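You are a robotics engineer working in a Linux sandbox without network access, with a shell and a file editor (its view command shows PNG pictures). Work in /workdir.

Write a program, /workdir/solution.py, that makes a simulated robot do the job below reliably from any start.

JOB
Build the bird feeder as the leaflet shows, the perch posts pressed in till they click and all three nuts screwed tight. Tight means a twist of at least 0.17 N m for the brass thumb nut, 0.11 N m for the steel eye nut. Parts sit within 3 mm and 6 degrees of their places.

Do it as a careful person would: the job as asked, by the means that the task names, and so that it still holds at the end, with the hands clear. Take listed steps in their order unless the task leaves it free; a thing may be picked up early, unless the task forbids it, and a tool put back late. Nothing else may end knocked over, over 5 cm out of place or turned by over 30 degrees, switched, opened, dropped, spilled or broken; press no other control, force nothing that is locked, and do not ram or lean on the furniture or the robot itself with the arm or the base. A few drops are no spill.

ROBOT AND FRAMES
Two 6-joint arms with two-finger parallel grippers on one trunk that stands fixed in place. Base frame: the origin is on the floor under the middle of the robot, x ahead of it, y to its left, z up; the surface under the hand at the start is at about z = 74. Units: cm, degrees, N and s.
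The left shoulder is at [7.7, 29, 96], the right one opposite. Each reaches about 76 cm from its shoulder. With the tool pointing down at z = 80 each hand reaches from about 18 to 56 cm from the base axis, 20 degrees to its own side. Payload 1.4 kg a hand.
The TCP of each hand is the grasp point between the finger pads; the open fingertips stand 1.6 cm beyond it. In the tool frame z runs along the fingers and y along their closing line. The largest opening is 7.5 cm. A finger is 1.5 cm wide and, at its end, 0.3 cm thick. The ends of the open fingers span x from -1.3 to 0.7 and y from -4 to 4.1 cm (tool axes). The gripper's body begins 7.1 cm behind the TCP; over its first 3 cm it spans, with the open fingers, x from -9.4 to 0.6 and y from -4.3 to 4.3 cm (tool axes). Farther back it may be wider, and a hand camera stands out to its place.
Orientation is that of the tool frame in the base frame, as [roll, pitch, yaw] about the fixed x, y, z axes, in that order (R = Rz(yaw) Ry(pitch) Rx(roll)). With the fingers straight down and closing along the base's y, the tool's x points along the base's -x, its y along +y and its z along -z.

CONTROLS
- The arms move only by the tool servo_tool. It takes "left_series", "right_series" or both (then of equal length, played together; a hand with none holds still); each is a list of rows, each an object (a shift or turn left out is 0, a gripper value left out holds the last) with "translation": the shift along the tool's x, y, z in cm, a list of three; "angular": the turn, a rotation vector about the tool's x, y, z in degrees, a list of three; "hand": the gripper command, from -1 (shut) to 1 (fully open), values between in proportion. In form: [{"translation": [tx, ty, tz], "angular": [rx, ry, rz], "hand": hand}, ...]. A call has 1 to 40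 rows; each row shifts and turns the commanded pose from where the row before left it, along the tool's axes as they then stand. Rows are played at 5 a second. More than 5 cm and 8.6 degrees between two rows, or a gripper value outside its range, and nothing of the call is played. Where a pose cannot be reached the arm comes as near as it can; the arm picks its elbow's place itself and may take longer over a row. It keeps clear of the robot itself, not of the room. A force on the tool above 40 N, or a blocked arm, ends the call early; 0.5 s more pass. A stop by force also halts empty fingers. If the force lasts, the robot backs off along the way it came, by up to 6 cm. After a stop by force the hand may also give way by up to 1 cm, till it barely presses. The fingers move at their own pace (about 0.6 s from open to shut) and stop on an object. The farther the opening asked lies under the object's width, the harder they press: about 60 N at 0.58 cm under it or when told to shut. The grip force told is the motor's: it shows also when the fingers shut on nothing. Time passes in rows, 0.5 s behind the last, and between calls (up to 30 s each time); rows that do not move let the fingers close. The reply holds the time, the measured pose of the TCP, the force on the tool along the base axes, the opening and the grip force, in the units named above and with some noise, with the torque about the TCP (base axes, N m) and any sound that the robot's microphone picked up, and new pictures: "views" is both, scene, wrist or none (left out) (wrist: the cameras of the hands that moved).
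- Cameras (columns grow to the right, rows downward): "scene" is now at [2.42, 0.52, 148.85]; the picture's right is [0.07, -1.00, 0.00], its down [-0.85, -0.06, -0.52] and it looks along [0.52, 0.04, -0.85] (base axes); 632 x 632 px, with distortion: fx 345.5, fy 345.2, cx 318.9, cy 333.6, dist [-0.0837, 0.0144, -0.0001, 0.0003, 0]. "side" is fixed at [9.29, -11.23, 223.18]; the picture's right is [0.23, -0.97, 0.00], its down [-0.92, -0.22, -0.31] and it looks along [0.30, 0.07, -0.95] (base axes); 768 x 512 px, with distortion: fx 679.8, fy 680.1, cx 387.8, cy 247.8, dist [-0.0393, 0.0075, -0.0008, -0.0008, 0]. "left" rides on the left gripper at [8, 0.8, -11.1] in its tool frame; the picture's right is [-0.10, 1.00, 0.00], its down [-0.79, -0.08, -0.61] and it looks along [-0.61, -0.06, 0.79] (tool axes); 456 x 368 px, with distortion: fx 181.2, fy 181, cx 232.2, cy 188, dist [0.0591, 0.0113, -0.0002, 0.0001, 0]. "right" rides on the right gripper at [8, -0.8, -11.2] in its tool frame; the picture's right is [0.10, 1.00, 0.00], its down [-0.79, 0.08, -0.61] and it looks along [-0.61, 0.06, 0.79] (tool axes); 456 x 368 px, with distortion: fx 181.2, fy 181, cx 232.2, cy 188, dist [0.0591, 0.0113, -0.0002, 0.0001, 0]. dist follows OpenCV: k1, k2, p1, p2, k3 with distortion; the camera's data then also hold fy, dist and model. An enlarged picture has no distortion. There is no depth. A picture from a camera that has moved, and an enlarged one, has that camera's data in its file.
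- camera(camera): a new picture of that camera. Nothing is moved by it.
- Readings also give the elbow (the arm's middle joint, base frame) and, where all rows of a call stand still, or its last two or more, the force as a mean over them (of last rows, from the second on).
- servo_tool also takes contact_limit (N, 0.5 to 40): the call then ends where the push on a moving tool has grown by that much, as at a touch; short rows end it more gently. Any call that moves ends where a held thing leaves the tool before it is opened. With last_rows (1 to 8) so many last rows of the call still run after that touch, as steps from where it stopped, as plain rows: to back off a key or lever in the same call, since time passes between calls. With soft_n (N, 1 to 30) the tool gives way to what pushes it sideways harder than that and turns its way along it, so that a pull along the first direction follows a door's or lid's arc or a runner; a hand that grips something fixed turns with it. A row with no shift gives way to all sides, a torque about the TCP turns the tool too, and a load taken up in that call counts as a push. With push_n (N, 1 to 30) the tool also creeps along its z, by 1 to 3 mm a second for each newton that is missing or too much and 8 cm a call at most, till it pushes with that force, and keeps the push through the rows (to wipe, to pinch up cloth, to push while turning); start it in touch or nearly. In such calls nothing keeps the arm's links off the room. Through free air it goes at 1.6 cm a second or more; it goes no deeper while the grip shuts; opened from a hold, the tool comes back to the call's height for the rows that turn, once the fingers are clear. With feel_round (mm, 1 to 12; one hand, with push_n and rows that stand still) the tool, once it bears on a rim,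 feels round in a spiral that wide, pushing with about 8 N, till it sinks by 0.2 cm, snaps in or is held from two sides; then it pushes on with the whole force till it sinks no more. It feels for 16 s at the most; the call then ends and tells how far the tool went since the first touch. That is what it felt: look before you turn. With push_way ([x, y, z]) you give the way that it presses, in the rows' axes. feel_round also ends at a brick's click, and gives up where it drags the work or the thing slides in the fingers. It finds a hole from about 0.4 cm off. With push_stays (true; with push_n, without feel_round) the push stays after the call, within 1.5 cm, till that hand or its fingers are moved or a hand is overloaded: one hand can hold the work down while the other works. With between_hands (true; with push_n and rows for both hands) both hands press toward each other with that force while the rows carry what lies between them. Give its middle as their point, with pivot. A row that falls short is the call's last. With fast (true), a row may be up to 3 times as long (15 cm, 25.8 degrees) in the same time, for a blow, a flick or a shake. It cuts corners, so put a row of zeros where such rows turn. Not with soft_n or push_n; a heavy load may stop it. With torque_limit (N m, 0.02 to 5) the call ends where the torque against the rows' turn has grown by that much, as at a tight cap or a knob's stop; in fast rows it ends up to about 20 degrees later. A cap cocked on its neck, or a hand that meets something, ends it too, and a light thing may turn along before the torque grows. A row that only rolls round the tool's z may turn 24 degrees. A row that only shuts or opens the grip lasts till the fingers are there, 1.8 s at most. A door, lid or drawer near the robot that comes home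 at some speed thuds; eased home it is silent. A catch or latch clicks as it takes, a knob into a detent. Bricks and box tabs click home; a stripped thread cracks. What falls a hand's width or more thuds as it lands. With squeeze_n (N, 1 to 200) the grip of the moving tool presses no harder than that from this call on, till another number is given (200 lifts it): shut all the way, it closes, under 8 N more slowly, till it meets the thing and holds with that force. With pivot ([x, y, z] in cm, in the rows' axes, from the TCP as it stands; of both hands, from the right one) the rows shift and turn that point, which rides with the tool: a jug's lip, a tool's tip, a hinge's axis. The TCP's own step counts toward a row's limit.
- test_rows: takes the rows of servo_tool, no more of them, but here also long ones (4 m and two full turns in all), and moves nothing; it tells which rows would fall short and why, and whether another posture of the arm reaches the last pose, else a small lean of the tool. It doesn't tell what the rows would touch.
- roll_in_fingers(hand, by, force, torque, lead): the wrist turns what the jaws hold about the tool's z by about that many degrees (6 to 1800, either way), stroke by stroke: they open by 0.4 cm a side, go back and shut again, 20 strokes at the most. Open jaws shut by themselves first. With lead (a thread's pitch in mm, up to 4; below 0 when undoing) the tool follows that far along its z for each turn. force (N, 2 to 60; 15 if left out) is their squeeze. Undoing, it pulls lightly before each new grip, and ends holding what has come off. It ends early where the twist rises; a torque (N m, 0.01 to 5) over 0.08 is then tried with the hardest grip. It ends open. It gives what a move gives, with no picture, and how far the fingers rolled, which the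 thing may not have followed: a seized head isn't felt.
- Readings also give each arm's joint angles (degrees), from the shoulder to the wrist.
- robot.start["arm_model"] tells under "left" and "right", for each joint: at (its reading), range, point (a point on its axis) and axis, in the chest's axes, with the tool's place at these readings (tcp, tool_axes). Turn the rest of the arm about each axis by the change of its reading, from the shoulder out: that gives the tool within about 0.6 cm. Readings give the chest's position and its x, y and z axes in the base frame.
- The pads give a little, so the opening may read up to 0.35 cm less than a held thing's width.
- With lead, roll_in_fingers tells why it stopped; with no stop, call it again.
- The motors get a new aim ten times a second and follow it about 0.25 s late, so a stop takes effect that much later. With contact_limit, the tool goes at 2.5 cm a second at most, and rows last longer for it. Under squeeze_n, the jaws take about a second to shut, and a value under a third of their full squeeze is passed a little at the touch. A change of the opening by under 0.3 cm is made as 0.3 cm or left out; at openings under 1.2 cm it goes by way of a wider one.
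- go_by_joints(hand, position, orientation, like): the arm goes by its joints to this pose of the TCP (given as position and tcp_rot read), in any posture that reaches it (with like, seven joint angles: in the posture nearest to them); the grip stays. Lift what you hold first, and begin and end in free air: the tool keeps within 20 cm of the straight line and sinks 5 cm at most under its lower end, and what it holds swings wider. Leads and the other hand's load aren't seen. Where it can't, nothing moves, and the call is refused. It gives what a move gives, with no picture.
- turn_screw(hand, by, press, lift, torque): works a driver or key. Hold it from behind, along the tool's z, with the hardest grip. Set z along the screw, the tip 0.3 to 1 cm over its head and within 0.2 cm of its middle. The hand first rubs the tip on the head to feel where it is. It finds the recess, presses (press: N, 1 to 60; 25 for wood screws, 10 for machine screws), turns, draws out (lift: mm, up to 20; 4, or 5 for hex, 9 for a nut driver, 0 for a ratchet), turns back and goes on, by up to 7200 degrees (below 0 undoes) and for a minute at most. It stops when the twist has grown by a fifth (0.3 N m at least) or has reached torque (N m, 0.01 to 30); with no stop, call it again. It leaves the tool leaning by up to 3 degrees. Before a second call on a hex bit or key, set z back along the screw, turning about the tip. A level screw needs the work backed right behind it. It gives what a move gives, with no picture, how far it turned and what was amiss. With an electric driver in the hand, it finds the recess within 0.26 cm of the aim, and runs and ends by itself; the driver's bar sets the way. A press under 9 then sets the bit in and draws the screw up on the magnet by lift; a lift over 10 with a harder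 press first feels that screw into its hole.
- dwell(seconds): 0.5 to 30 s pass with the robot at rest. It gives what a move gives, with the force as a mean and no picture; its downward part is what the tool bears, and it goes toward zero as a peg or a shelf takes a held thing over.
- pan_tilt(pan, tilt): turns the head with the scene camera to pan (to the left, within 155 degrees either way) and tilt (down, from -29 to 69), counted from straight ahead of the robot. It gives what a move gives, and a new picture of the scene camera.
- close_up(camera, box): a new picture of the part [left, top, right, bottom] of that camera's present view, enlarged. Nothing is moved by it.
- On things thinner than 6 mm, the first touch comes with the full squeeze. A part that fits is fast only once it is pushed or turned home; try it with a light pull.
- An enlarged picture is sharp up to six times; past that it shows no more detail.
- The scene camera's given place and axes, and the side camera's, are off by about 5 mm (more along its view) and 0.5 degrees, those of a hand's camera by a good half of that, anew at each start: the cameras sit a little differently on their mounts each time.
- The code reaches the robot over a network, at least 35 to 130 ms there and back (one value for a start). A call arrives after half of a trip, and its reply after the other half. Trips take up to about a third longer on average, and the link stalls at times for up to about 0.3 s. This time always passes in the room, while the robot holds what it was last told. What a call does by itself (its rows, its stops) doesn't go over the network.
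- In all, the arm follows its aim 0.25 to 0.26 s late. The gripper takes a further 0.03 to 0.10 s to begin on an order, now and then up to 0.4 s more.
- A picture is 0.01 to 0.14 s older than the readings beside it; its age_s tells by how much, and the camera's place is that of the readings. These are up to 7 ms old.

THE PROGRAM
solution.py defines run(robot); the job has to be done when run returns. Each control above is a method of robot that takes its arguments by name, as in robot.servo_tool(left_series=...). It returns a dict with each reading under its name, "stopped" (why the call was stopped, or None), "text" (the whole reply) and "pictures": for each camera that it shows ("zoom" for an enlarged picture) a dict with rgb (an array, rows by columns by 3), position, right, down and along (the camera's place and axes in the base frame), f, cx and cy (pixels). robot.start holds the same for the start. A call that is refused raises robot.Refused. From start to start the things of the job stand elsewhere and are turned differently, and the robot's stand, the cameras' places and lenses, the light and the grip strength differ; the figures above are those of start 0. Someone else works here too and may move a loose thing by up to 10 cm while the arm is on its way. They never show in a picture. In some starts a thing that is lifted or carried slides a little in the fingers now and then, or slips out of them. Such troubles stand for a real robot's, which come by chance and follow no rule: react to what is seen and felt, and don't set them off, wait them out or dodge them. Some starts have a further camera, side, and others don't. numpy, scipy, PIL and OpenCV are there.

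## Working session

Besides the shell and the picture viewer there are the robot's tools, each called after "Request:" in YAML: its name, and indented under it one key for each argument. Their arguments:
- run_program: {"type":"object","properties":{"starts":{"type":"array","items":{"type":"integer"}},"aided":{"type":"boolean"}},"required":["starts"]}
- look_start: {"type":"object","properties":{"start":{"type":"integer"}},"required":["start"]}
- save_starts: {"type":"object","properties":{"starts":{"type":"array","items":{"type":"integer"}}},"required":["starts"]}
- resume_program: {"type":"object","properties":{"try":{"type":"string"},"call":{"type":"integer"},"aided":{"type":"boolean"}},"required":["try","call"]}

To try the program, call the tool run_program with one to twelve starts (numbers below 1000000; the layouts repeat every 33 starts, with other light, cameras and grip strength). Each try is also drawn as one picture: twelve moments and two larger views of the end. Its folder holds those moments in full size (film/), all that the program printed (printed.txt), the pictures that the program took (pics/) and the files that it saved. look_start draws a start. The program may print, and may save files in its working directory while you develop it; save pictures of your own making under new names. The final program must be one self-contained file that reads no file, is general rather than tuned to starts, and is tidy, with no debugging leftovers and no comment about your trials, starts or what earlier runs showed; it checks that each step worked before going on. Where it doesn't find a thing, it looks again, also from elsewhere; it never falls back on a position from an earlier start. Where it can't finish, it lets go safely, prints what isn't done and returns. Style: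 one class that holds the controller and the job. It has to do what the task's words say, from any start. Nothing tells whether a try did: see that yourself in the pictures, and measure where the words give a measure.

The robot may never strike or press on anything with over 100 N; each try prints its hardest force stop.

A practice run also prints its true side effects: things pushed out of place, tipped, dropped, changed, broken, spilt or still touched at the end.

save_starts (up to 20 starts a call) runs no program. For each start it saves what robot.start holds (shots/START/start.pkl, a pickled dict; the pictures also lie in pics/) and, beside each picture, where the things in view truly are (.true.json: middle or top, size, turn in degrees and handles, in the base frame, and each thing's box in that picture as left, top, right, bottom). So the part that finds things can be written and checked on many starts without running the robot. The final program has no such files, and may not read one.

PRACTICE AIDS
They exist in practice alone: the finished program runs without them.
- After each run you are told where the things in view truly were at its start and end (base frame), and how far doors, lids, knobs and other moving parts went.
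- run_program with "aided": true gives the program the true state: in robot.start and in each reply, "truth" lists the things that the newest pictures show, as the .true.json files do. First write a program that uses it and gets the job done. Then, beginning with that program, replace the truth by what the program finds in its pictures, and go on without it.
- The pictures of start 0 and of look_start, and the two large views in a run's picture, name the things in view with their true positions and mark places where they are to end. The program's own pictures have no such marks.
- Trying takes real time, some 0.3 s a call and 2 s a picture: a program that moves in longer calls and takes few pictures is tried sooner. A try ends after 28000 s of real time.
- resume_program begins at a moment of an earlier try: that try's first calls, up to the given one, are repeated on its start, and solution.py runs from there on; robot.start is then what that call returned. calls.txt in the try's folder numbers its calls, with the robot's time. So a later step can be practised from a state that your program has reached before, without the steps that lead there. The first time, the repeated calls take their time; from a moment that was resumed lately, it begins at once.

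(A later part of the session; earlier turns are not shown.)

```bash
cd /workdir; cat src/50_move.py
```

```text
    # ------------------------------------------------------------ travelling

    def held(self, hand):
        return next((n for n in self.things if self.parent[n] == hand), None)

    def go(self, hand, goal, opening=None):
        """Takes an arm through free air to some joint readings."""
        self.anchor(hand)
        name = self.held(hand)
        load = None if name is None else apply(self.value[name], self.shape(name)['edges'][::3, :3])
        obstacles, width = self.obstacles(hand, [name]), max(self.width[hand], opening or 0)
        for margin in (2.8, 2.2, 1.6, 1.2, 0.8):
            passing = self.route(hand, self.angles[hand], goal, width, obstacles, load, margin)
            if passing is not None:
                return self.insist(self.play({hand: self.joint_way(hand, passing)}, opening))
        raise Trouble(f'the {hand} arm finds no free way')

    def anchor(self, hand):
        """Rows count from the commanded pose, which pushing shifts unseen; a move by joints sets it anew."""
        if hand in self.adrift:
            self.adrift.discard(hand)
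            T = self.reading[hand]
            try:
                self.call('go_by_joints', hand=hand, position=T[:3, 3].tolist(), like=self.reply[hand + '_joint angles'],
                          orientation=Rotation.from_matrix(T[:3, :3]).as_euler('xyz', degrees=True).tolist())
            except self.robot.Refused as refusal:
                self.note('anchor refused', refusal)
            self.note('anchored', np.round(delta(self.command[hand], T), 2), np.round(delta(T, self.reading[hand]), 2))
            self.command[hand] = T

    def insist(self, trouble):
        if trouble:
            raise Trouble(trouble)

    def travel(self, hand, T, opening=None):
        goal = self.angles_for(hand, T)
        if joint_room(goal) < 0:
            raise Trouble(f'the {hand} arm cannot reach a pose')
        self.go(hand, goal, opening)

    def park(self, hand):
        if np.abs(self.angles[hand] - PARK).max() > 3:
            self.go(hand, PARK)

    def hover(self, hand, T, heights, opening=None):
        """Travels to the first of some heights above a pose that is within reach."""
        height = next((z for z in heights if joint_room(self.angles_for(hand, shift(0, 0, z) @ T)) > 2), heights[-1])
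        self.travel(hand, shift(0, 0, height) @ T, opening)

    def grip(self, hand, opening, force=None):
        """Opens or shuts the fingers with the arm at rest."""
        self.play({hand: [self.command[hand]]}, opening, **({} if force is None else dict(squeeze_n=force)))

    def nudge(self, hand, T, length=2.0, gain=0.7, **options):
        """Moves the tool toward the true pose T by adding a share of what is missing to the present command."""
        aim = self.command[hand] @ step(gain * delta(self.reading[hand], self.commanded(hand, T)))
        return self.play({hand: straight(self.command[hand], aim, length, 5)}, **options)

    def slide(self, hand, way, length=2.0, **options):
        """Shifts the command by a vector of the room."""
        A = self.command[hand]
        return self.play({hand: straight(A, A @ shift(*(self.pose(hand)[:3, :3].T @ way)), length)}, **options)

    def home_in(self, hand, goal, tolerance, tries=4):
        """Nudges the tool to the true pose goal() until it is near enough."""
        for _ in range(tries):
            far, turned = apart(self.pose(hand), goal())
            if far + 0.05 * turned < tolerance:
                break
            self.insist(self.nudge(hand, goal()))

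    # ------------------------------------------------------------ handling parts

    def pick(self, move):
        hand, name, width = move['hand'], move['name'], move['width']

        def tool(height=0.0):
            return shift(0, 0, height) @ self.pose(name) @ move['reach']

        self.park(OTHER[hand])
        wider = np.minimum(move['opening'] + np.array([1.2, 0.5, 0]), 7.5)
        fingers, body = self.clearances(hand, np.array([tool()] * 3), wider, self.obstacles(hand))
        self.hover(hand, tool(), (6, 5, 4), wider[np.argmax((fingers > fingers[2] - 0.02) & (body > min(body[2], 1.5) - 0.02))])
        self.look_around(hand)
        if not self.inspect(hand, name):
            raise Trouble(f'{name} is not where it was')
        self.insist(self.glide(hand, tool(1.8)))
        self.inspect(hand, name)
        self.home_in(hand, lambda: tool(1.8), 0.22, 2)
        free = self.reply[hand + '_force'][2]
        self.insist(self.slide(hand, tool(0.08)[:3, 3] - self.pose(hand)[:3, 3], 0.3))
        self.inspect(hand, name)
        for _ in range(2):
            if self.reply[hand + '_force'][2] > free + 5:
                self.insist(self.slide(hand, 0.25 * UP))
                break
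            self.home_in(hand, tool, 0.18, 1)
        self.note('before closing', np.round(delta(self.pose(hand), tool()), 2), self.reply[hand + '_force'])
        for _ in range(3):
            self.grip(hand, 0, SQUEEZE.get(kind(name), 45))
            self.note('closed', self.width[hand], width)
            if self.width[hand] < width + 0.1 or _ == 2:
                break
            self.grip(hand, self.width[hand] + 0.6)
        if self.width[hand] < 0.55 * width - 0.1:
            raise Trouble(f'the fingers missed {name}')
        self.take_hold(hand, name, move['grasp'], apart(move['grasp'], move['reach'])[1], -0.45 < self.width[hand] - width < 0.1)
        self.insist(self.slide(hand, 4 * UP, 1.0))
        self.inspect(hand, name)
        self.note('in hand', np.round(delta(move['grasp'], inv(self.value[name])) * [1, 1, 1, 57, 57, 57], 2))

    def take_hold(self, hand, name, grasp, slant, square):
        """Tells the filter that the fingers have shut on a thing, which centres and mostly squares it."""
        self.attach(name, hand)
        A = adjoint(grasp)
        self.loosen(name, A @ spread((0.05 + slant / 60, 0.5, 0.04 + slant / 100), (5 + slant, 1 + slant / 8, 8 + slant)) @ A.T)
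        across = [1, 3, 5]

        def linearise():
            held = self.value[name] @ grasp
            return (adjoint(inv(grasp)) @ self.rates(name, hand))[across], delta(held, np.eye(4))[across]

        self.update(*linearise(), (spread(0.03, 0.6) if square else spread(0.2, 20))[across][:, across], 3, linearise)

    def let_go(self, hand, name, parent):
        self.grip(hand, max(self.width[hand] + 0.5, 1.25))
        self.attach(name, parent)
        self.loosen(name, spread((0.1, 0.1, 0.2), 1.5))

    def destination(self, hand, name, goal):
        """The best of a goal's poses for a part as it now sits in the fingers, or None."""
        G = inv(self.value[name])[None]
        raised = dict(goal, poses=shift(0, 0, 0.35) @ goal['poses'])
        found = self.cheapest(np.zeros(1), [self.leaving(name, hand, G, np.array([self.width[hand]]), raised)])
        return found and goal['poses'][found[2][0]]

    def lay(self, name, rest, near):
        """Tells the filter that a thing lies on the table as in the pose `rest`, close to another pose."""
        middle, R = self.shape(name)['middle'], near[:3, :3] @ rest[:3, :3].T
        T = turn(2, heading((R[0, 0] + R[1, 1], R[1, 0] - R[0, 1]))) @ rest
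        T[:2, 3] += (apply(near, middle) - apply(T, middle))[:2]
        self.enter(name, T, level_spread(T, middle, 0.4, 6))

    def put_down(self, hand, name, T):
        def tool(height=0.0):
            return shift(0, 0, height) @ T @ inv(self.value[name])

        self.hover(hand, tool(), (4, 3, 2))
        self.look_around(hand)
        self.inspect(hand, name)
        self.insist(self.glide(hand, tool(0.5)))
        self.home_in(hand, lambda: tool(0.5), 0.25, 2)
        self.insist(self.slide(hand, (tool(-0.12)[2, 3] - self.pose(hand)[2, 3]) * UP, 0.15))
        self.note('put', np.round(delta(self.pose(name), T), 2), self.reply[hand + '_force'])
        self.let_go(hand, name, None)
        self.grip(hand, min(self.width[hand] + 0.7, 7.5))
        self.lay(name, T, self.pose(name))
        self.insist(self.slide(hand, 4 * UP, 1.0))
        self.inspect(hand, name)

    def mates(self, name, place):
        """For each foot of a part at its place, the fitted part that it meets there."""
        others = [n for n in self.seat if kind(n) == MATES.get(kind(name))]
        return [min(others, key=lambda n: np.linalg.norm(self.seat[n][:2, 3] - foot[:2]))
                for foot in apply(place, PLACES[kind(name)].feet) if others]

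    def followed(self, name, place):
        """A place on the floor, shifted and turned as the parts that it meets sit within their play."""
        mouths = apply(place, PLACES[kind(name)].feet + PLACES[kind(name)].rises[0] * UP)
        off = np.array([apply(self.value[n] @ inv(self.seat[n]), p) - p for n, p in zip(self.mates(name, place), mouths)])
        if not len(off):
            return place
        arm = mouths - mouths.mean(0)
        yaw = np.cross(arm, off)[:, 2].sum() / ((arm ** 2).sum() + 1)
        return shift(*np.clip(off.mean(0), -0.25, 0.25)) @ place @ turn(2, yaw / DEG)

    def over(self, name, place, height=0.0):
        """The tool pose that holds a part some way above a place on the floor."""
        return self.pose('floor') @ shift(0, 0, height) @ self.followed(name, place) @ inv(self.value[name])

    def offsets(self, name, place):
        """How far the feet of a part are from where they belong, in the floor's axes."""
        feet = PLACES[kind(name)].feet
        return apply(inv(self.pose('floor')) @ self.pose(name), feet) - apply(self.followed(name, place), feet)

    def sight(self, camera, name, place):
        """Takes close looks at a part over its place, and at what it meets there."""
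        T, feet = self.pose(name), PLACES[kind(name)].feet
        others = ['floor'] + sorted(set(self.mates(name, place)))
        others += ['bar'] * (kind(name) == 'thumb' and 'bar' in self.seat)
        self.loosen('floor', level_spread(self.pose('floor'), np.zeros(3), 0.03, 0.1, 0, 0))
        seen = [self.inspect(camera, name, others, 2.5)]
        for foot in apply(T, feet) if camera in SIDE and np.ptp(feet[:, 0]) > 13 else []:
            ray = apply(inv(self.pose(self.eye(camera))), foot)
            if np.abs(ray[:2]).max() < 0.9 * ray[2]:
                picture = self.zoom(camera, [foot], 3.0)
                seen.append([self.refit(picture, n) for n in others + [name]][-1])
        return any(seen)

    def lead_in(self, hand, name, place, rise):
        """Lowers a part into the mouth of a hole or groove, or onto a rod, `rise` above its place.
        While it bears on the rim, it is lifted and tried again, each time a little farther aside."""
        feet = PLACES[kind(name)].feet
        depth, cameras = min(rise - 0.15, 0.6), ['scene', hand] if np.ptp(feet[:, 0]) > 13 else [hand]
        self.sight('scene', name, place)
        self.sight(hand, name, place)
        for attempt in range(14):
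            x, y, yaw = self.rng.normal(0, 0.013 * attempt * (attempt > 1), 3)
            aim = place @ shift(x, y, 0) @ turn(2, yaw / max(np.abs(feet).max(), 4) / DEG)
            self.home_in(hand, lambda: self.over(name, aim, rise + 0.3), 0.09)
            self.note('aimed', attempt, self.offsets(name, place).ravel())
            self.insist(self.slide(hand, -(self.offsets(name, place)[:, 2].mean() - rise + depth) * UP, 0.2))
            self.note('pushed', self.offsets(name, place).ravel(), self.reply[hand + '_force'])
            for camera in cameras:
                self.sight(camera, name, place)
            self.note('seen', self.offsets(name, place).ravel())
            heights = self.offsets(name, place)[:, 2] - rise
            if heights.mean() < -depth / 2 and heights.max() < -depth / 3:
                return
            self.insist(self.slide(hand, (depth + 0.3) * UP, 0.45))
        raise Trouble(f'{name} does not go in')

    def lower(self, hand, name, place, height):
        """Takes a part that has been led in straight down to some height above its place."""
        for count in range(12):
            left = self.offsets(name, place)[:, 2].mean() - height
            if left < 0.25:
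                return
            self.insist(self.slide(hand, -min(left, 2 if count == 0 else 5) * UP, 0.7))
            self.note('lowered', self.offsets(name, place).ravel(), self.reply[hand + '_force'])
            if left > 1 or self.offsets(name, place)[:, 2].mean() - height > 0.25:
                self.inspect('scene' if kind(name) == 'pane' else hand, name, ['floor'], 2.5)
                if self.offsets(name, place)[:, 2].mean() - height > left - 0.15 or np.ptp(self.offsets(name, place)[:, 2]) > 1:
                    break
        raise Trouble(f'{name} jams')

    def bring_over(self, hand, name, place):
        rise = PLACES[kind(name)].rises[0]
        self.hover(hand, self.over(name, place), rise + np.array([4, 2.5, 1.5]))
        self.loosen('floor', level_spread(self.pose('floor'), np.zeros(3), 0.05, 0.2, 0, 0))
        self.look_around(hand)
        self.inspect(hand, name, sorted(set(self.mates(name, place))), 4)
        self.insist(self.glide(hand, self.over(name, place, rise + 0.5), 1.5))

    def fit_in(self, hand, name, target):
        place, rises = inv(self.pose('floor')) @ target, PLACES[kind(name)].rises
        seat = self.nearest_alike(name, min(self.free_places(name), key=lambda T: apart(T, place)[0]), place)
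        self.bring_over(hand, name, place)
        if kind(name) in NUTS:
            return self.screw_on(hand, name, seat)
        for rise, below in zip(rises, rises[1:] + [-0.3]):
            self.lead_in(hand, name, place, rise)
            self.lower(hand, name, place, below + 0.4)
        self.let_go(hand, name, 'floor')
        self.insist(self.slide(hand, 4 * UP, 1.0))
        self.sight('scene' if kind(name) == 'pane' else hand, name, seat)
        self.note('left at', self.offsets(name, seat).ravel())
        self.seated(name, seat, spread((0.06, 0.06, 0.04), 0.3))

    def steep_grasp(self, name, poses, width):
        """The hand, and the best of some tool poses in a thing's frame, to take hold of it where it is."""
        T, best = (self.pose(name) @ poses)[:, None], None
        for hand in SIDE:
            stage = self.stances(hand, T, width, self.obstacles(hand, [name], False), (0, 1.5, 4))
            found = self.cheapest(3 * (1 + T[:, 0, 2, 2]), [stage], best[0] if best else np.inf)
            best = (found[0], hand, poses[found[1]]) if found else best
        if not best:
            raise Trouble(f'{name} is out of reach')
        return best[1:]

    def press_post(self, name):
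        """Takes a post from above and presses it down till it clicks."""
        poses = shift(0, 0, 3.1) @ turn(2, np.arange(0, 360, 15))[:, None] @ turn(1, 180 + np.arange(-30, 31, 5))
        hand, G = self.steep_grasp(name, poses.reshape(-1, 4, 4), 3.0)
        self.park(OTHER[hand])
        self.hover(hand, self.pose(name) @ G, (5, 4), 3.0)
        self.look_around(hand)
        self.sight(hand, name, self.seat[name])
        self.insist(self.glide(hand, self.pose(name) @ G, 1.0))
        self.sight(hand, name, self.seat[name])
        self.home_in(hand, lambda: self.pose(name) @ G, 0.12, 2)
        self.grip(hand, 0, SQUEEZE['post'])
        start, clicked = self.command[hand], False
        for _ in range(14):
            stopped = self.slide(hand, -0.35 * UP, 0.18)
            clicked = 'snap' in self.reply['text']
            self.note('press', self.reading[hand][:3, 3], self.reply[hand + '_force'], clicked)
            if clicked or stopped or self.reply[hand + '_force'][2] > 34:
                break
        self.play({hand: straight(self.command[hand], start, 0.7)})
        self.grip(hand, 3.0)
        self.insist(self.slide(hand, 4 * UP, 1.0))
        return clicked

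    def screw_on(self, hand, name, place):
        rise = PLACES[kind(name)].rises[0]
        self.sight('scene', name, place)
        self.sight(hand, name, place)
        self.home_in(hand, lambda: self.over(name, place, rise + 0.2), 0.07)
        self.sight(hand, name, place)
        self.home_in(hand, lambda: self.over(name, place, rise + 0.2), 0.07)
        self.note('aimed', self.offsets(name, place).ravel(), self.angles[hand])
        self.note('snap')
        for k in range(3):
            self.insist(self.slide(hand, -0.25 * UP, 0.1))
            self.sight(hand, name, place)
            self.note('pushed', self.offsets(name, place).ravel(), self.reply[hand + '_force'], self.reply['text'])
        for k in range(8):
            self.call('roll_in_fingers', hand=hand, by=360 if k < 2 else 720, lead=1.0, force=15, torque=0.3)
            self.note('rolled', self.reading[hand][:3, 3], self.angles[hand], self.reply['text'])
            if k == 0:
                self.enter(name, shift(0, 0, rise) @ place, spread(0.1, 1), 'floor')
            self.loosen(name, spread((0.05, 0.05, 0.2), 1))
            self.sight(hand, name, place)
            self.note('seen', self.offsets(name, place).ravel(), delta(self.pose(name), self.pose(hand) @ turn(1, 180))[:3])
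            if 'tight' in self.reply['text'] or 'twist' in self.reply['text'].replace('no twist', ''):
                pass
        self.adrift.add(hand)
        self.command[hand] = self.reading[hand]
        self.seated(name, place, spread(0.05, 0.3))
        self.slide(hand, 4 * UP)

    def carry_out(self, move):
        hand, name, goal = move['hand'], move['name'], move['goal']
        self.pick(move)
        self.note('snap')
        target = self.destination(hand, name, goal)
        if target is None:
            raise Trouble(f'{name} sits badly in the fingers')
        (self.fit_in if goal['fits'] else self.put_down)(hand, name, target)

    def begin(self):
        self.insist(self.play({h: self.joint_way(h, [PARK]) for h in SIDE}))
        self.lens['scene'] = self.call('pan_tilt', pan=0, tilt=58)['pictures']['scene']
        self.enter('scene', camera_pose(self.lens['scene']), spread((0.5, 0.5, 0.9), 0.5))
        picture = self.survey()
        self.learn_table(picture)
        self.search(picture, THINGS)
        self.note('survey', picture)
        self.table = cv2.convexHull(np.vstack([self.footprint(n, self.pose(n)) for n in self.things]))
        for hand, s in SIDE.items():
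            self.travel(hand, shift(30, 22 * s, 96) @ turn(2, -25 * s) @ turn(1, 165))
            self.look_around(hand)
            self.learn_fingers(hand)
            self.look_around(hand)
            self.park(hand)
```

```bash
cd /workdir; cat src/40_plan.py src/45_choose.py src/35_search.py
```

```text
    # ------------------------------------------------------------ keeping clear

    def obstacles(self, hand, skip=(), other_arm=True):
        """Convex solids in the room, each with the low and high corner of a box round it."""
        found = [(corners.min(0), corners.max(0), hull(corners), 'robot') for corners in ROBOT_BOXES]
        for name in self.things:
            if name not in skip:
                found += self.solids_at(name, self.pose(name))
        F = self.true_links(OTHER[hand])
        for k, corners in ARM_BOXES if other_arm else []:
            found.append((apply(F[k], corners).min(0) - 1, apply(F[k], corners).max(0) + 1, moved_solids(F[k], hull(corners), 1), 'robot'))
        return found

    def solids_at(self, name, T):
        corners = apply(T, self.shape(name)['bounds'])
        return list(zip(corners.min(1), corners.max(1), moved_solids(T, self.shape(name)['solids']), [name] * len(corners)))

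    def clearances(self, hand, T, width, obstacles, load=None):
        """The least gaps, up to 3 cm, at many tool poses: of the fingers with their load (points in the
        tool frame), and of the rest of the arm."""
        base = self.value[hand + ' base']
        F = [base @ f for f in links(hand, np.nan_to_num(joint_angles(hand, inv(base) @ T)))]
        half = np.reshape(width, (-1, 1)) / 2
        fingers = carried(T, FINGER_BALLS, half * np.sign(FINGER_BALLS[:, 1]))
        near = gaps(fingers, FINGER_BALLS[:, 3], obstacles)
        if load is not None:
            near = np.minimum(near, gaps(carried(T, load), np.zeros(len(load)), obstacles))
        body = [carried(T, CARRIAGE_BALLS, np.maximum(half - 1.6, 0) * CARRIAGE_BALLS[:, 1] / 3.2), carried(T, MOTOR_BALLS[hand])]
        P = np.concatenate(body + [carried(F[k], B) for k, B in ARM_BALLS.items()], 1)
        radii = np.concatenate([CARRIAGE_BALLS, MOTOR_BALLS[hand], *ARM_BALLS.values()])[:, 3]
        count = len(CARRIAGE_BALLS) + len(MOTOR_BALLS[hand])
        own = (P[:, :count] - F[1][:, None, :3, 3]) @ F[1][:, :3, :3]
        own[..., 2] -= np.clip(own[..., 2], 0, 26.4)
        to_upper_arm = (np.linalg.norm(own, axis=2) - radii[:count]).min(1) - 5.4
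        return near, np.minimum(gaps(P, radii, obstacles), to_upper_arm)

    def tools_at(self, hand, Q):
        """True tool poses for many sets of readings, with the present sag."""
        return self.value[hand + ' base'] @ links(hand, Q + self.joint_errors(hand, self.angles[hand]))[-1]

    def route(self, hand, start, goal, width, obstacles, load=None, margin=1.5):
        """Joint readings to pass on a free way between two postures, or None."""
        def gap(Q):
            return np.minimum(*self.clearances(hand, self.tools_at(hand, Q), width, obstacles, load))

        ends = np.array([start, goal])
        tight, places = gap(ends), self.tools_at(hand, ends)[:, :3, 3]

        def free_part(a, b):
            """How far along the way from a to b it is free."""
            Q = np.linspace(a, b, 2 + int(np.abs((b - a) * SWEEP).sum() / 1.5))
            away = np.linalg.norm(self.tools_at(hand, Q)[:, None, :3, 3] - places, axis=2)
            needed = np.minimum(margin, (tight - 0.15 + 0.15 * away).min(1))
            blocked = np.flatnonzero((gap(Q) < needed) | (joint_room(Q) < min(2, joint_room(ends).min() - 0.1)))
            return 1.0 if not len(blocked) else max(0, blocked[0] - 2) / (len(Q) - 1)

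        if free_part(start, goal) == 1:
            return [goal]
        trees = [[(start, None)], [(goal, None)]]
        for k in range(300):
            aim = start + (goal - start) * self.rng.random() + self.rng.normal(0, 8 + k / 4, 6) * [1, 1, 1, 1, 0.7, 1]
            aim += [0, -12, -4, 8, 0, 0]
            tips = []
            for tree in trees[::1 if k % 2 else -1]:
                near = min(tree, key=lambda node: np.abs((node[0] - aim) * SWEEP).sum())
                part = free_part(near[0], aim)
                if part == 0:
                    break
                aim = near[0] + part * (aim - near[0])
                tree.append((aim, near))
                tips.append(tree[-1])
            if len(tips) == 2 and part == 1:
                first, second = (list(branch(tip)) for tip in tips[::1 if k % 2 else -1])
                return shortened(first[::-1] + second[1:], lambda a, b: free_part(a, b) == 1, self.rng)[1:]
        return None

    # ------------------------------------------------------------ choosing hand, grip and place

    def reach_cost(self, hand, T, lifts):
        """How awkward many tool poses are, with the same ones raised; infinite out of reach."""
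        room = np.min([joint_room(self.angles_for(hand, shift(0, 0, z) @ T)) for z in lifts], 0)
        return np.where(room > 3, np.maximum(14 - room, 0) ** 2 / 60 + 1.6 * (1 + T[..., 2, 2]), np.inf)

    def crowding_cost(self, hand, T, widths, obstacles, lifts):
        """How tight it is at many tool poses and above them; infinite where the arm has no room."""
        cost = np.zeros(len(T))
        for z in lifts:
            i = np.flatnonzero(cost < np.inf)
            if len(i):
                fingers, body = self.clearances(hand, shift(0, 0, z) @ T[i], widths[i], obstacles)
                tight = np.maximum(1.6 - body, 0) ** 2 + 4 * np.maximum(0.13 - fingers, 0)
                cost[i] = np.where((fingers > 0.04) & (body > 0.35), np.maximum(cost[i], tight), np.inf)
        return cost

    def stances(self, hand, T, widths, obstacles, lifts, extra=0.0):
        """Tool poses to choose from, a row for each grasp.  Their crowding is worked out only when needed."""
        return dict(hand=hand, poses=T, widths=np.broadcast_to(widths, T.shape[:2]), obstacles=obstacles, lifts=lifts,
                    cost=self.reach_cost(hand, T, (0, lifts[-1])) + extra, checked=np.zeros(T.shape[:2], bool))

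    def cheapest(self, costs, stages, limit=np.inf):
        """The least cost, under a limit, of a grasp with one of its stances at each stage; gives it with
        the grasp's row and the stances' columns, or None."""
        while len(costs):
            total = costs + sum(stage['cost'].min(1) for stage in stages)
            best = np.argsort(total)[:min(60, np.count_nonzero(total < limit))]
            if not len(best):
                break
            columns = [stage['cost'][best].argmin(1) for stage in stages]
            for stage, column in zip(stages, columns):
                fresh = ~stage['checked'][best, column]
                if fresh[0]:
                    i = best[fresh], column[fresh]
                    stage['cost'][i] += self.crowding_cost(stage['hand'], stage['poses'][i], stage['widths'][i],
                                                           stage['obstacles'], stage['lifts'])
                    stage['checked'][i] = True
                    break
            else:
                return total[best[0]], best[0], [column[0] for column in columns]
        return None

    def free_places(self, name):
        """The places on the floor that a part of this kind may still go to."""
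        taken = [self.seat[n] for n in self.seat if kind(n) == kind(name)]
        return [T for T in PLACES[kind(name)].poses if all(apart(T, other)[0] > 1 for other in taken)]

    def fitting_goal(self, name):
        """The poses in which a part may be put into the feeder."""
        _, keep_above, rises, _ = PLACES[kind(name)]
        tips = [shift(0, 0, 0.17) @ turn(0, a) for a in (5, -5)] if name == 'wedge' else [np.eye(4)]
        poses = np.concatenate([self.pose('floor') @ T @ tip @ alike(name) for T in self.free_places(name) for tip in tips])
        return dict(fits=True, poses=poses, plane=(UP, keep_above), extra=0.0, lean=3 if kind(name) in NUTS else 90,
                    lifts=(0, 1.5, max(4, rises[0] / 2), max(4, rises[0] + 1.5)))

    def leaving(self, name, hand, G, widths, goal):
        """The stances in which a hand may let go of a part at a goal."""
        T = goal['poses'][None] @ G[:, None]
        extra = np.where(T[..., 2, 2] < -np.cos(goal['lean'] * DEG), goal['extra'], np.inf)
        extra += (6 if goal['fits'] else 1) * np.maximum(T[..., 2, :3] @ SIGHT + 0.68, 0)
        return self.stances(hand, T, np.maximum(widths + 0.45, 1.25)[:, None], self.obstacles(hand, [name], False), goal['lifts'], extra)

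    def best_move(self, name, source, goal, slant=False, limit=np.inf):
        """The best way to take a part from a pose to a goal, or None.  The goal keeps what holds for all
        sources of one attitude."""
        attitude = tuple(np.round(source[2, :3], 1))
        if attitude not in goal:
            G, widths, costs = grasps(name, [ground_under(source), goal['plane']])
            goal[attitude] = G, widths, costs, [self.leaving(name, hand, G, widths, goal) for hand in SIDE if len(G)]
        G, widths, costs, ends = goal[attitude]
        best, top = None, apply(source, self.shape(name)['corners'])[:, 2].max()
        for end in ends:
            usable = np.flatnonzero(costs + end['cost'].min(1) < limit)
            if not len(usable):
                continue
            T, openings, extra = slanted(source @ G[usable], widths[usable], top - 0.5 * (kind(name) in ('post', 'eye')) - 0.2, *self.slants(name, slant))
            start = self.stances(end['hand'], T, openings, end['obstacles'] + self.solids_at(name, source), (0, 1.5, 4), extra)
            some = dict(end, **{key: end[key][usable] for key in ('poses', 'widths', 'cost', 'checked')})
            found = self.cheapest(costs[usable], [start, some], limit)
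            end['cost'][usable], end['checked'][usable] = some['cost'], some['checked']
            if found:
                limit, g, (s, t) = found
                best = dict(name=name, hand=end['hand'], cost=limit, grasp=G[usable[g]], width=widths[usable[g]], goal=goal,
                            reach=inv(source) @ T[g, s], opening=openings[g, s], target=goal['poses'][t])
        return best

    def slants(self, name, slant):
        """By how much the fingers may be turned and tipped against a part when they take it."""
        if not slant:
            return [0], [0]
        if self.parent[name]:
            return [0], [0, 3, -3, 6, -6]
        return [0] if kind(name) in ('cup', 'thumb') else [0, 15, -15, 30, -30, 45, -45], [0, 8, -8, 15, -15, 24, -24]

    def footprint(self, name, T):
        return cv2.convexHull(apply(T, self.shape(name)['corners'])[:, :2].astype(np.float32))

    def room_map(self, skip, lanes=()):
        """For each square centimetre (x, y + 100), how far it lies from things, lanes and the table's rim."""
        free = np.zeros((120, 200), np.uint8)
        cv2.fillConvexPoly(free, np.round(self.table[..., ::-1] + [100, 0]).astype(np.int32), 1)
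        free = cv2.dilate(free, np.ones((3, 3), np.uint8))
        for outline in [self.footprint(n, self.pose(n)) for n in self.things if n not in skip] + list(lanes):
            cv2.fillConvexPoly(free, np.round(outline[..., ::-1] + [100, 0]).astype(np.int32), 0)
        return cv2.distanceTransform(free, cv2.DIST_L2, 5) - 0.5

    def room_at(self, room, name, T):
        x, y = np.round(apply(T, self.shape(name)['edges'][::3, :3])[:, :2] + [0, 100]).astype(int).T
        return room[np.clip(x, 0, 119), np.clip(y, 0, 199)].min()

    def free_spots(self, room, name, count):
        """Well spread places on the table with room round them, those within easy reach first."""
        grid = np.array(list(itertools.product(range(25, 70), range(-48, 49))))
        spare = room[grid[:, 0], grid[:, 1] + 100] - min(self.shape(name)['size'][:2]) / 2
        far = np.hypot(grid[:, 0] - 6, np.abs(grid[:, 1]) - 30)
        spots = []
        for k in np.argsort(0.05 * np.linalg.norm(grid - [30, 0], axis=1) + 0.3 * np.maximum(far - 46, 0) - np.minimum(spare, 4)):
            if spare[k] > 1 and len(spots) < count and all(np.linalg.norm(grid[k] - p) > 7 for p in spots):
                spots.append(grid[k])
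        return spots

    def table_goal(self, name, rest, onward=True, lanes=()):
        """Free poses on the table for a part, each with the cost of taking it on into the feeder from there."""
        room, fitting, poses, extra = self.room_map([name], lanes), self.fitting_goal(name), [], []
        standing = tilt(rest) < 5
        for (x, y), yaw in itertools.product(self.free_spots(room, name, 14), range(0, self.shape(name)['headings'] if standing else 360, 20)):
            T = shift(x, y, TABLE) @ turn(2, yaw) @ rest
            spare = self.room_at(room, name, T)
            if spare > 1:
                move = onward and self.best_move(name, T, fitting, limit=min(extra, default=5) + 3)
                poses += list(T @ alike(name)) if standing else [T]
                far = np.hypot(x - 6, abs(y) - 30)
                cost = move['cost'] if move else 9 + 0.3 * max(far - 42, 0) + 0.3 * max(3 - spare, 0)
                extra += [cost] * (len(poses) - len(extra))
        return dict(fits=False, poses=np.array(poses or [shift(999) @ rest]), extra=np.array(extra or [0]), lean=90, lifts=(0, 1.5, 4),
                    plane=ground_under(shift(0, 0, TABLE) @ rest))

    def plan(self, name):
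        """The best next move for a part: into the feeder, or to a place from where that can be done."""
        source, fitting = self.pose(name), self.fitting_goal(name)
        move = self.best_move(name, source, fitting)
        if not move or move['cost'] > 4:
            move = self.best_move(name, source, fitting, True, move['cost'] if move else 8) or move
        if (not move or move['cost'] > 5) and kind(name) != 'pane':
            for rest in [rests(name)[name == 'eye'], rests(name)[0]][:1 + (name == 'eye')]:
                limit = move['cost'] - 1.5 if move else np.inf
                goal = self.table_goal(name, rest)
                move = self.best_move(name, source, goal, False, limit) or self.best_move(name, source, goal, True, limit) or move
        return move

    # ------------------------------------------------------------ finding things

    def learn_table(self, picture):
        """Notes how the table looks to a camera."""
        on_table = np.zeros(picture['rgb'].shape[:2], np.uint8)
        blot(on_table, picture, apply(inv(self.pose(self.eye(picture['camera']))), box((28, 66), (-48, 48), (TABLE,))), 1)
        seen = tones(picture)[on_table > 0][::7]
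        seen = seen[seen[:, 0] > np.percentile(seen[:, 0], 85) - 0.5]
        tone = np.median(seen, 0)
        for _ in range(4):
            tone = np.median(seen[np.argsort(np.abs(seen - tone)[:, 1:].sum(1))[:len(seen) // 2]], 0)
        self.table_tone[picture['camera']] = tone

    def unexplained(self, picture, things):
        """A mask of what the robot and some known things do not hide."""
        view = inv(self.pose(self.eye(picture['camera'])))
        mask = np.ones(picture['rgb'].shape[:2], np.uint8)
        blot(mask, picture, apply(view, PLATE), 0, 4)
        for name in things:
            T = view @ self.pose(name)
            for piece in self.shape(name)['pieces']:
                blot(mask, picture, apply(T, piece), 0, 1 + 0.3 * picture['f'] / max(T[2, 3], 10))
        for h in SIDE:
            F = self.true_links(h)
            bodies = [apply(F[k], corners) for k, corners in ARM_BOXES if h != picture['camera']]
            for s in (1, -1):
                bodies.append(apply(F[6] @ shift(0, s * self.width[h] / 2, 0), FINGER_CORNERS * [1, s, 1]))
            for corners in bodies:
                blot(mask, picture, apply(view, corners), 0, 4)
        return mask > 0

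    def search(self, picture, names, any_way_up=False):
        """Looks in a picture for those of the named things whose place is not known."""
        camera, view = picture['camera'], self.pose(self.eye(picture['camera']))
        relative = tones(picture) - self.table_tone[camera]
        striking = standing_out(picture, picture['f'] / (1.2 * (view[2, 3] - TABLE)))
        in_area = np.zeros(relative.shape[:2], np.uint8)
        blot(in_area, picture, apply(inv(view), AREA), 1)
        likes, matches = {}, {}
        for name in [n for n in names if n not in self.things]:
            shape, colour = self.shape(name), self.shape(name)['colour']
            if colour not in likes:
                likes[colour] = likeness(relative, colour) * (striking if colour in ('steel', 'paper') else 1)
            like, free = likes[colour], self.unexplained(picture, self.things)
            places = [T for T in self.slots(name) if name == 'rack' or
                      sample(like, pixels(picture, apply(inv(view) @ T, shape['edges'][None, :, :3]))).mean() > 0.1]
            if any(self.confirm(name, camera, [T], 0.25, 1.5, 0.4) for T in places) or (kind(name) == 'pane' and not any_way_up):
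                continue
            ways = rests(name)[:None if any_way_up or kind(name) == 'post' else 1]
            if kind(name) == 'end':
                ways[0] = shift(0, 0, SLOTS['end'][0][2, 3]) @ ways[0]
            keys = []
            for area, window in patches(free & (in_area > 0) & (like > 0.4), 3)[:10]:
                scale = picture['f'] / apply(inv(view), ground(picture, view, (window[:2] + window[2:]) / 2, TABLE))[2]
                if area > 0.05 * np.prod(np.sort(shape['size'])[1:]) * scale ** 2:
                    key = (kind(name),) + tuple(window)
                    if key not in matches:
                        matches[key] = match_shape(picture, view, shape, ways, window, like, free)
                    keys += [key] if matches[key] and matches[key][0][0] > 0.45 else []
            for key in sorted(keys, key=lambda key: -matches[key][0][0])[:3]:
                poses, best = [], matches[key][0][0]
                for score, T in matches.pop(key):
                    if score > best - 0.15 and all(self.differ(name, T, other) for other in poses):
                        poses.append(T)
                matches[key] = []
                if self.confirm(name, camera, poses[:4], 0.25 + 0.02 * shape['size'].max(), 4, 0.66 - 0.3 * best):
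                    break

    def differ(self, name, A, B):
        far, turned = apart(A, B)
        return far > 0.8 or turned > 20

    def slots(self, name):
        """Free places in the rack or holder where a thing may stand."""
        if name == 'rack':
            return [self.pose(n) @ inv(SLOTS['end'][0]) for n in self.things if kind(n) == 'end']
        stand = STANDS.get(kind(name))
        places = [self.pose(stand) @ T for T in SLOTS[kind(name)]] if stand in self.things else []
        return [T for T in places if not self.taken(name, T)]

    def taken(self, name, T):
        middle = apply(T, self.shape(name)['middle'])
        return any(np.linalg.norm(apply(self.pose(n), self.shape(n)['middle']) - middle) < 1.5 for n in self.things)

    def settle_in_stands(self):
        """Ties what stands in a slot to its rack or holder."""
        for name in self.things:
            stand = STANDS.get(kind(name))
            if stand in self.things and self.parent[name] is None:
                for slot in SLOTS[kind(name)]:
                    T = self.nearest_alike(name, self.pose(stand) @ slot, self.pose(name))
                    far, turned = apart(T, self.pose(name))
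                    if far < 1.5 and turned < 10:
                        self.loosen(name, spread((0, 0, 0.3), 1))
                        self.attach(name, stand)
                        self.measure(name, stand, inv(self.pose(stand)) @ T, spread((0.15, 0.15, 0.03), 1.5))

    def nearest_alike(self, name, T, near):
        """Of the poses in which a thing looks as it does at T, the one nearest to another."""
        R = T[:3, :3].T @ near[:3, :3]
        yaw = heading((R[0, 0] + R[1, 1], R[1, 0] - R[0, 1]))
        span = self.shape(name)['headings']
        return T @ turn(2, yaw if kind(name) in ROUND else span * round(yaw / span))

    def confirm(self, name, camera, poses, place, yaw, needed):
        """Takes a close look at some poses that a thing may have, and enters the best if it fits."""
        shape = self.shape(name)
        picture = self.zoom(camera, apply(poses[0], shape['corners']), 1.5)
        if picture is None:
            return False
        fits = [self.fit(picture, name, T, level_spread(T, shape['middle'], place, yaw)) for T in poses]
        scores = [f['score'] + 0.15 * (f['colour'] - 0.6) - 0.3 * (1 - f['part']) ** 2 for f in fits]
        best = int(np.argmax(scores))
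        found = fits[best]
        self.note('confirm', name, np.round(scores, 2), 'needs %.2f colour %.2f part %.2f' % (needed, found['colour'], found['part']))
        if scores[best] < max(needed, 0.38) or found['part'] < 0.25 or found['colour'] < 0.15 or self.taken(name, poses[best]):
            return False
        self.enter(name, poses[best], level_spread(poses[best], shape['middle'], 2, 15))
        self.things.append(name)
        self.accept(picture, name, found)
        self.settle_in_stands()
        for k, u in enumerate((7.4, -7.4) if name == 'floor' and 'rod 1' not in self.things else ()):
            self.things.append(f'rod {k + 1}')
            self.seated(f'rod {k + 1}', shift(u, 0, 0), spread((0.02, 0.02, 0.03), 0.05))
        return True

    def seated(self, name, place, play):
        self.seat[name] = place
        self.enter(name, place, play, 'floor')

    def survey(self):
        """One sharp picture of the whole work area from the head."""
        tiles = [self.zoom('scene', box(x, y, (TABLE,))) for x in ((16, 46), (46, 88)) for y in ((-58, -20), (-20, 20), (20, 58))]
        return mosaic(self.zoom('scene', np.vstack([AREA, [[92, 0, 102]]])), tiles)
```

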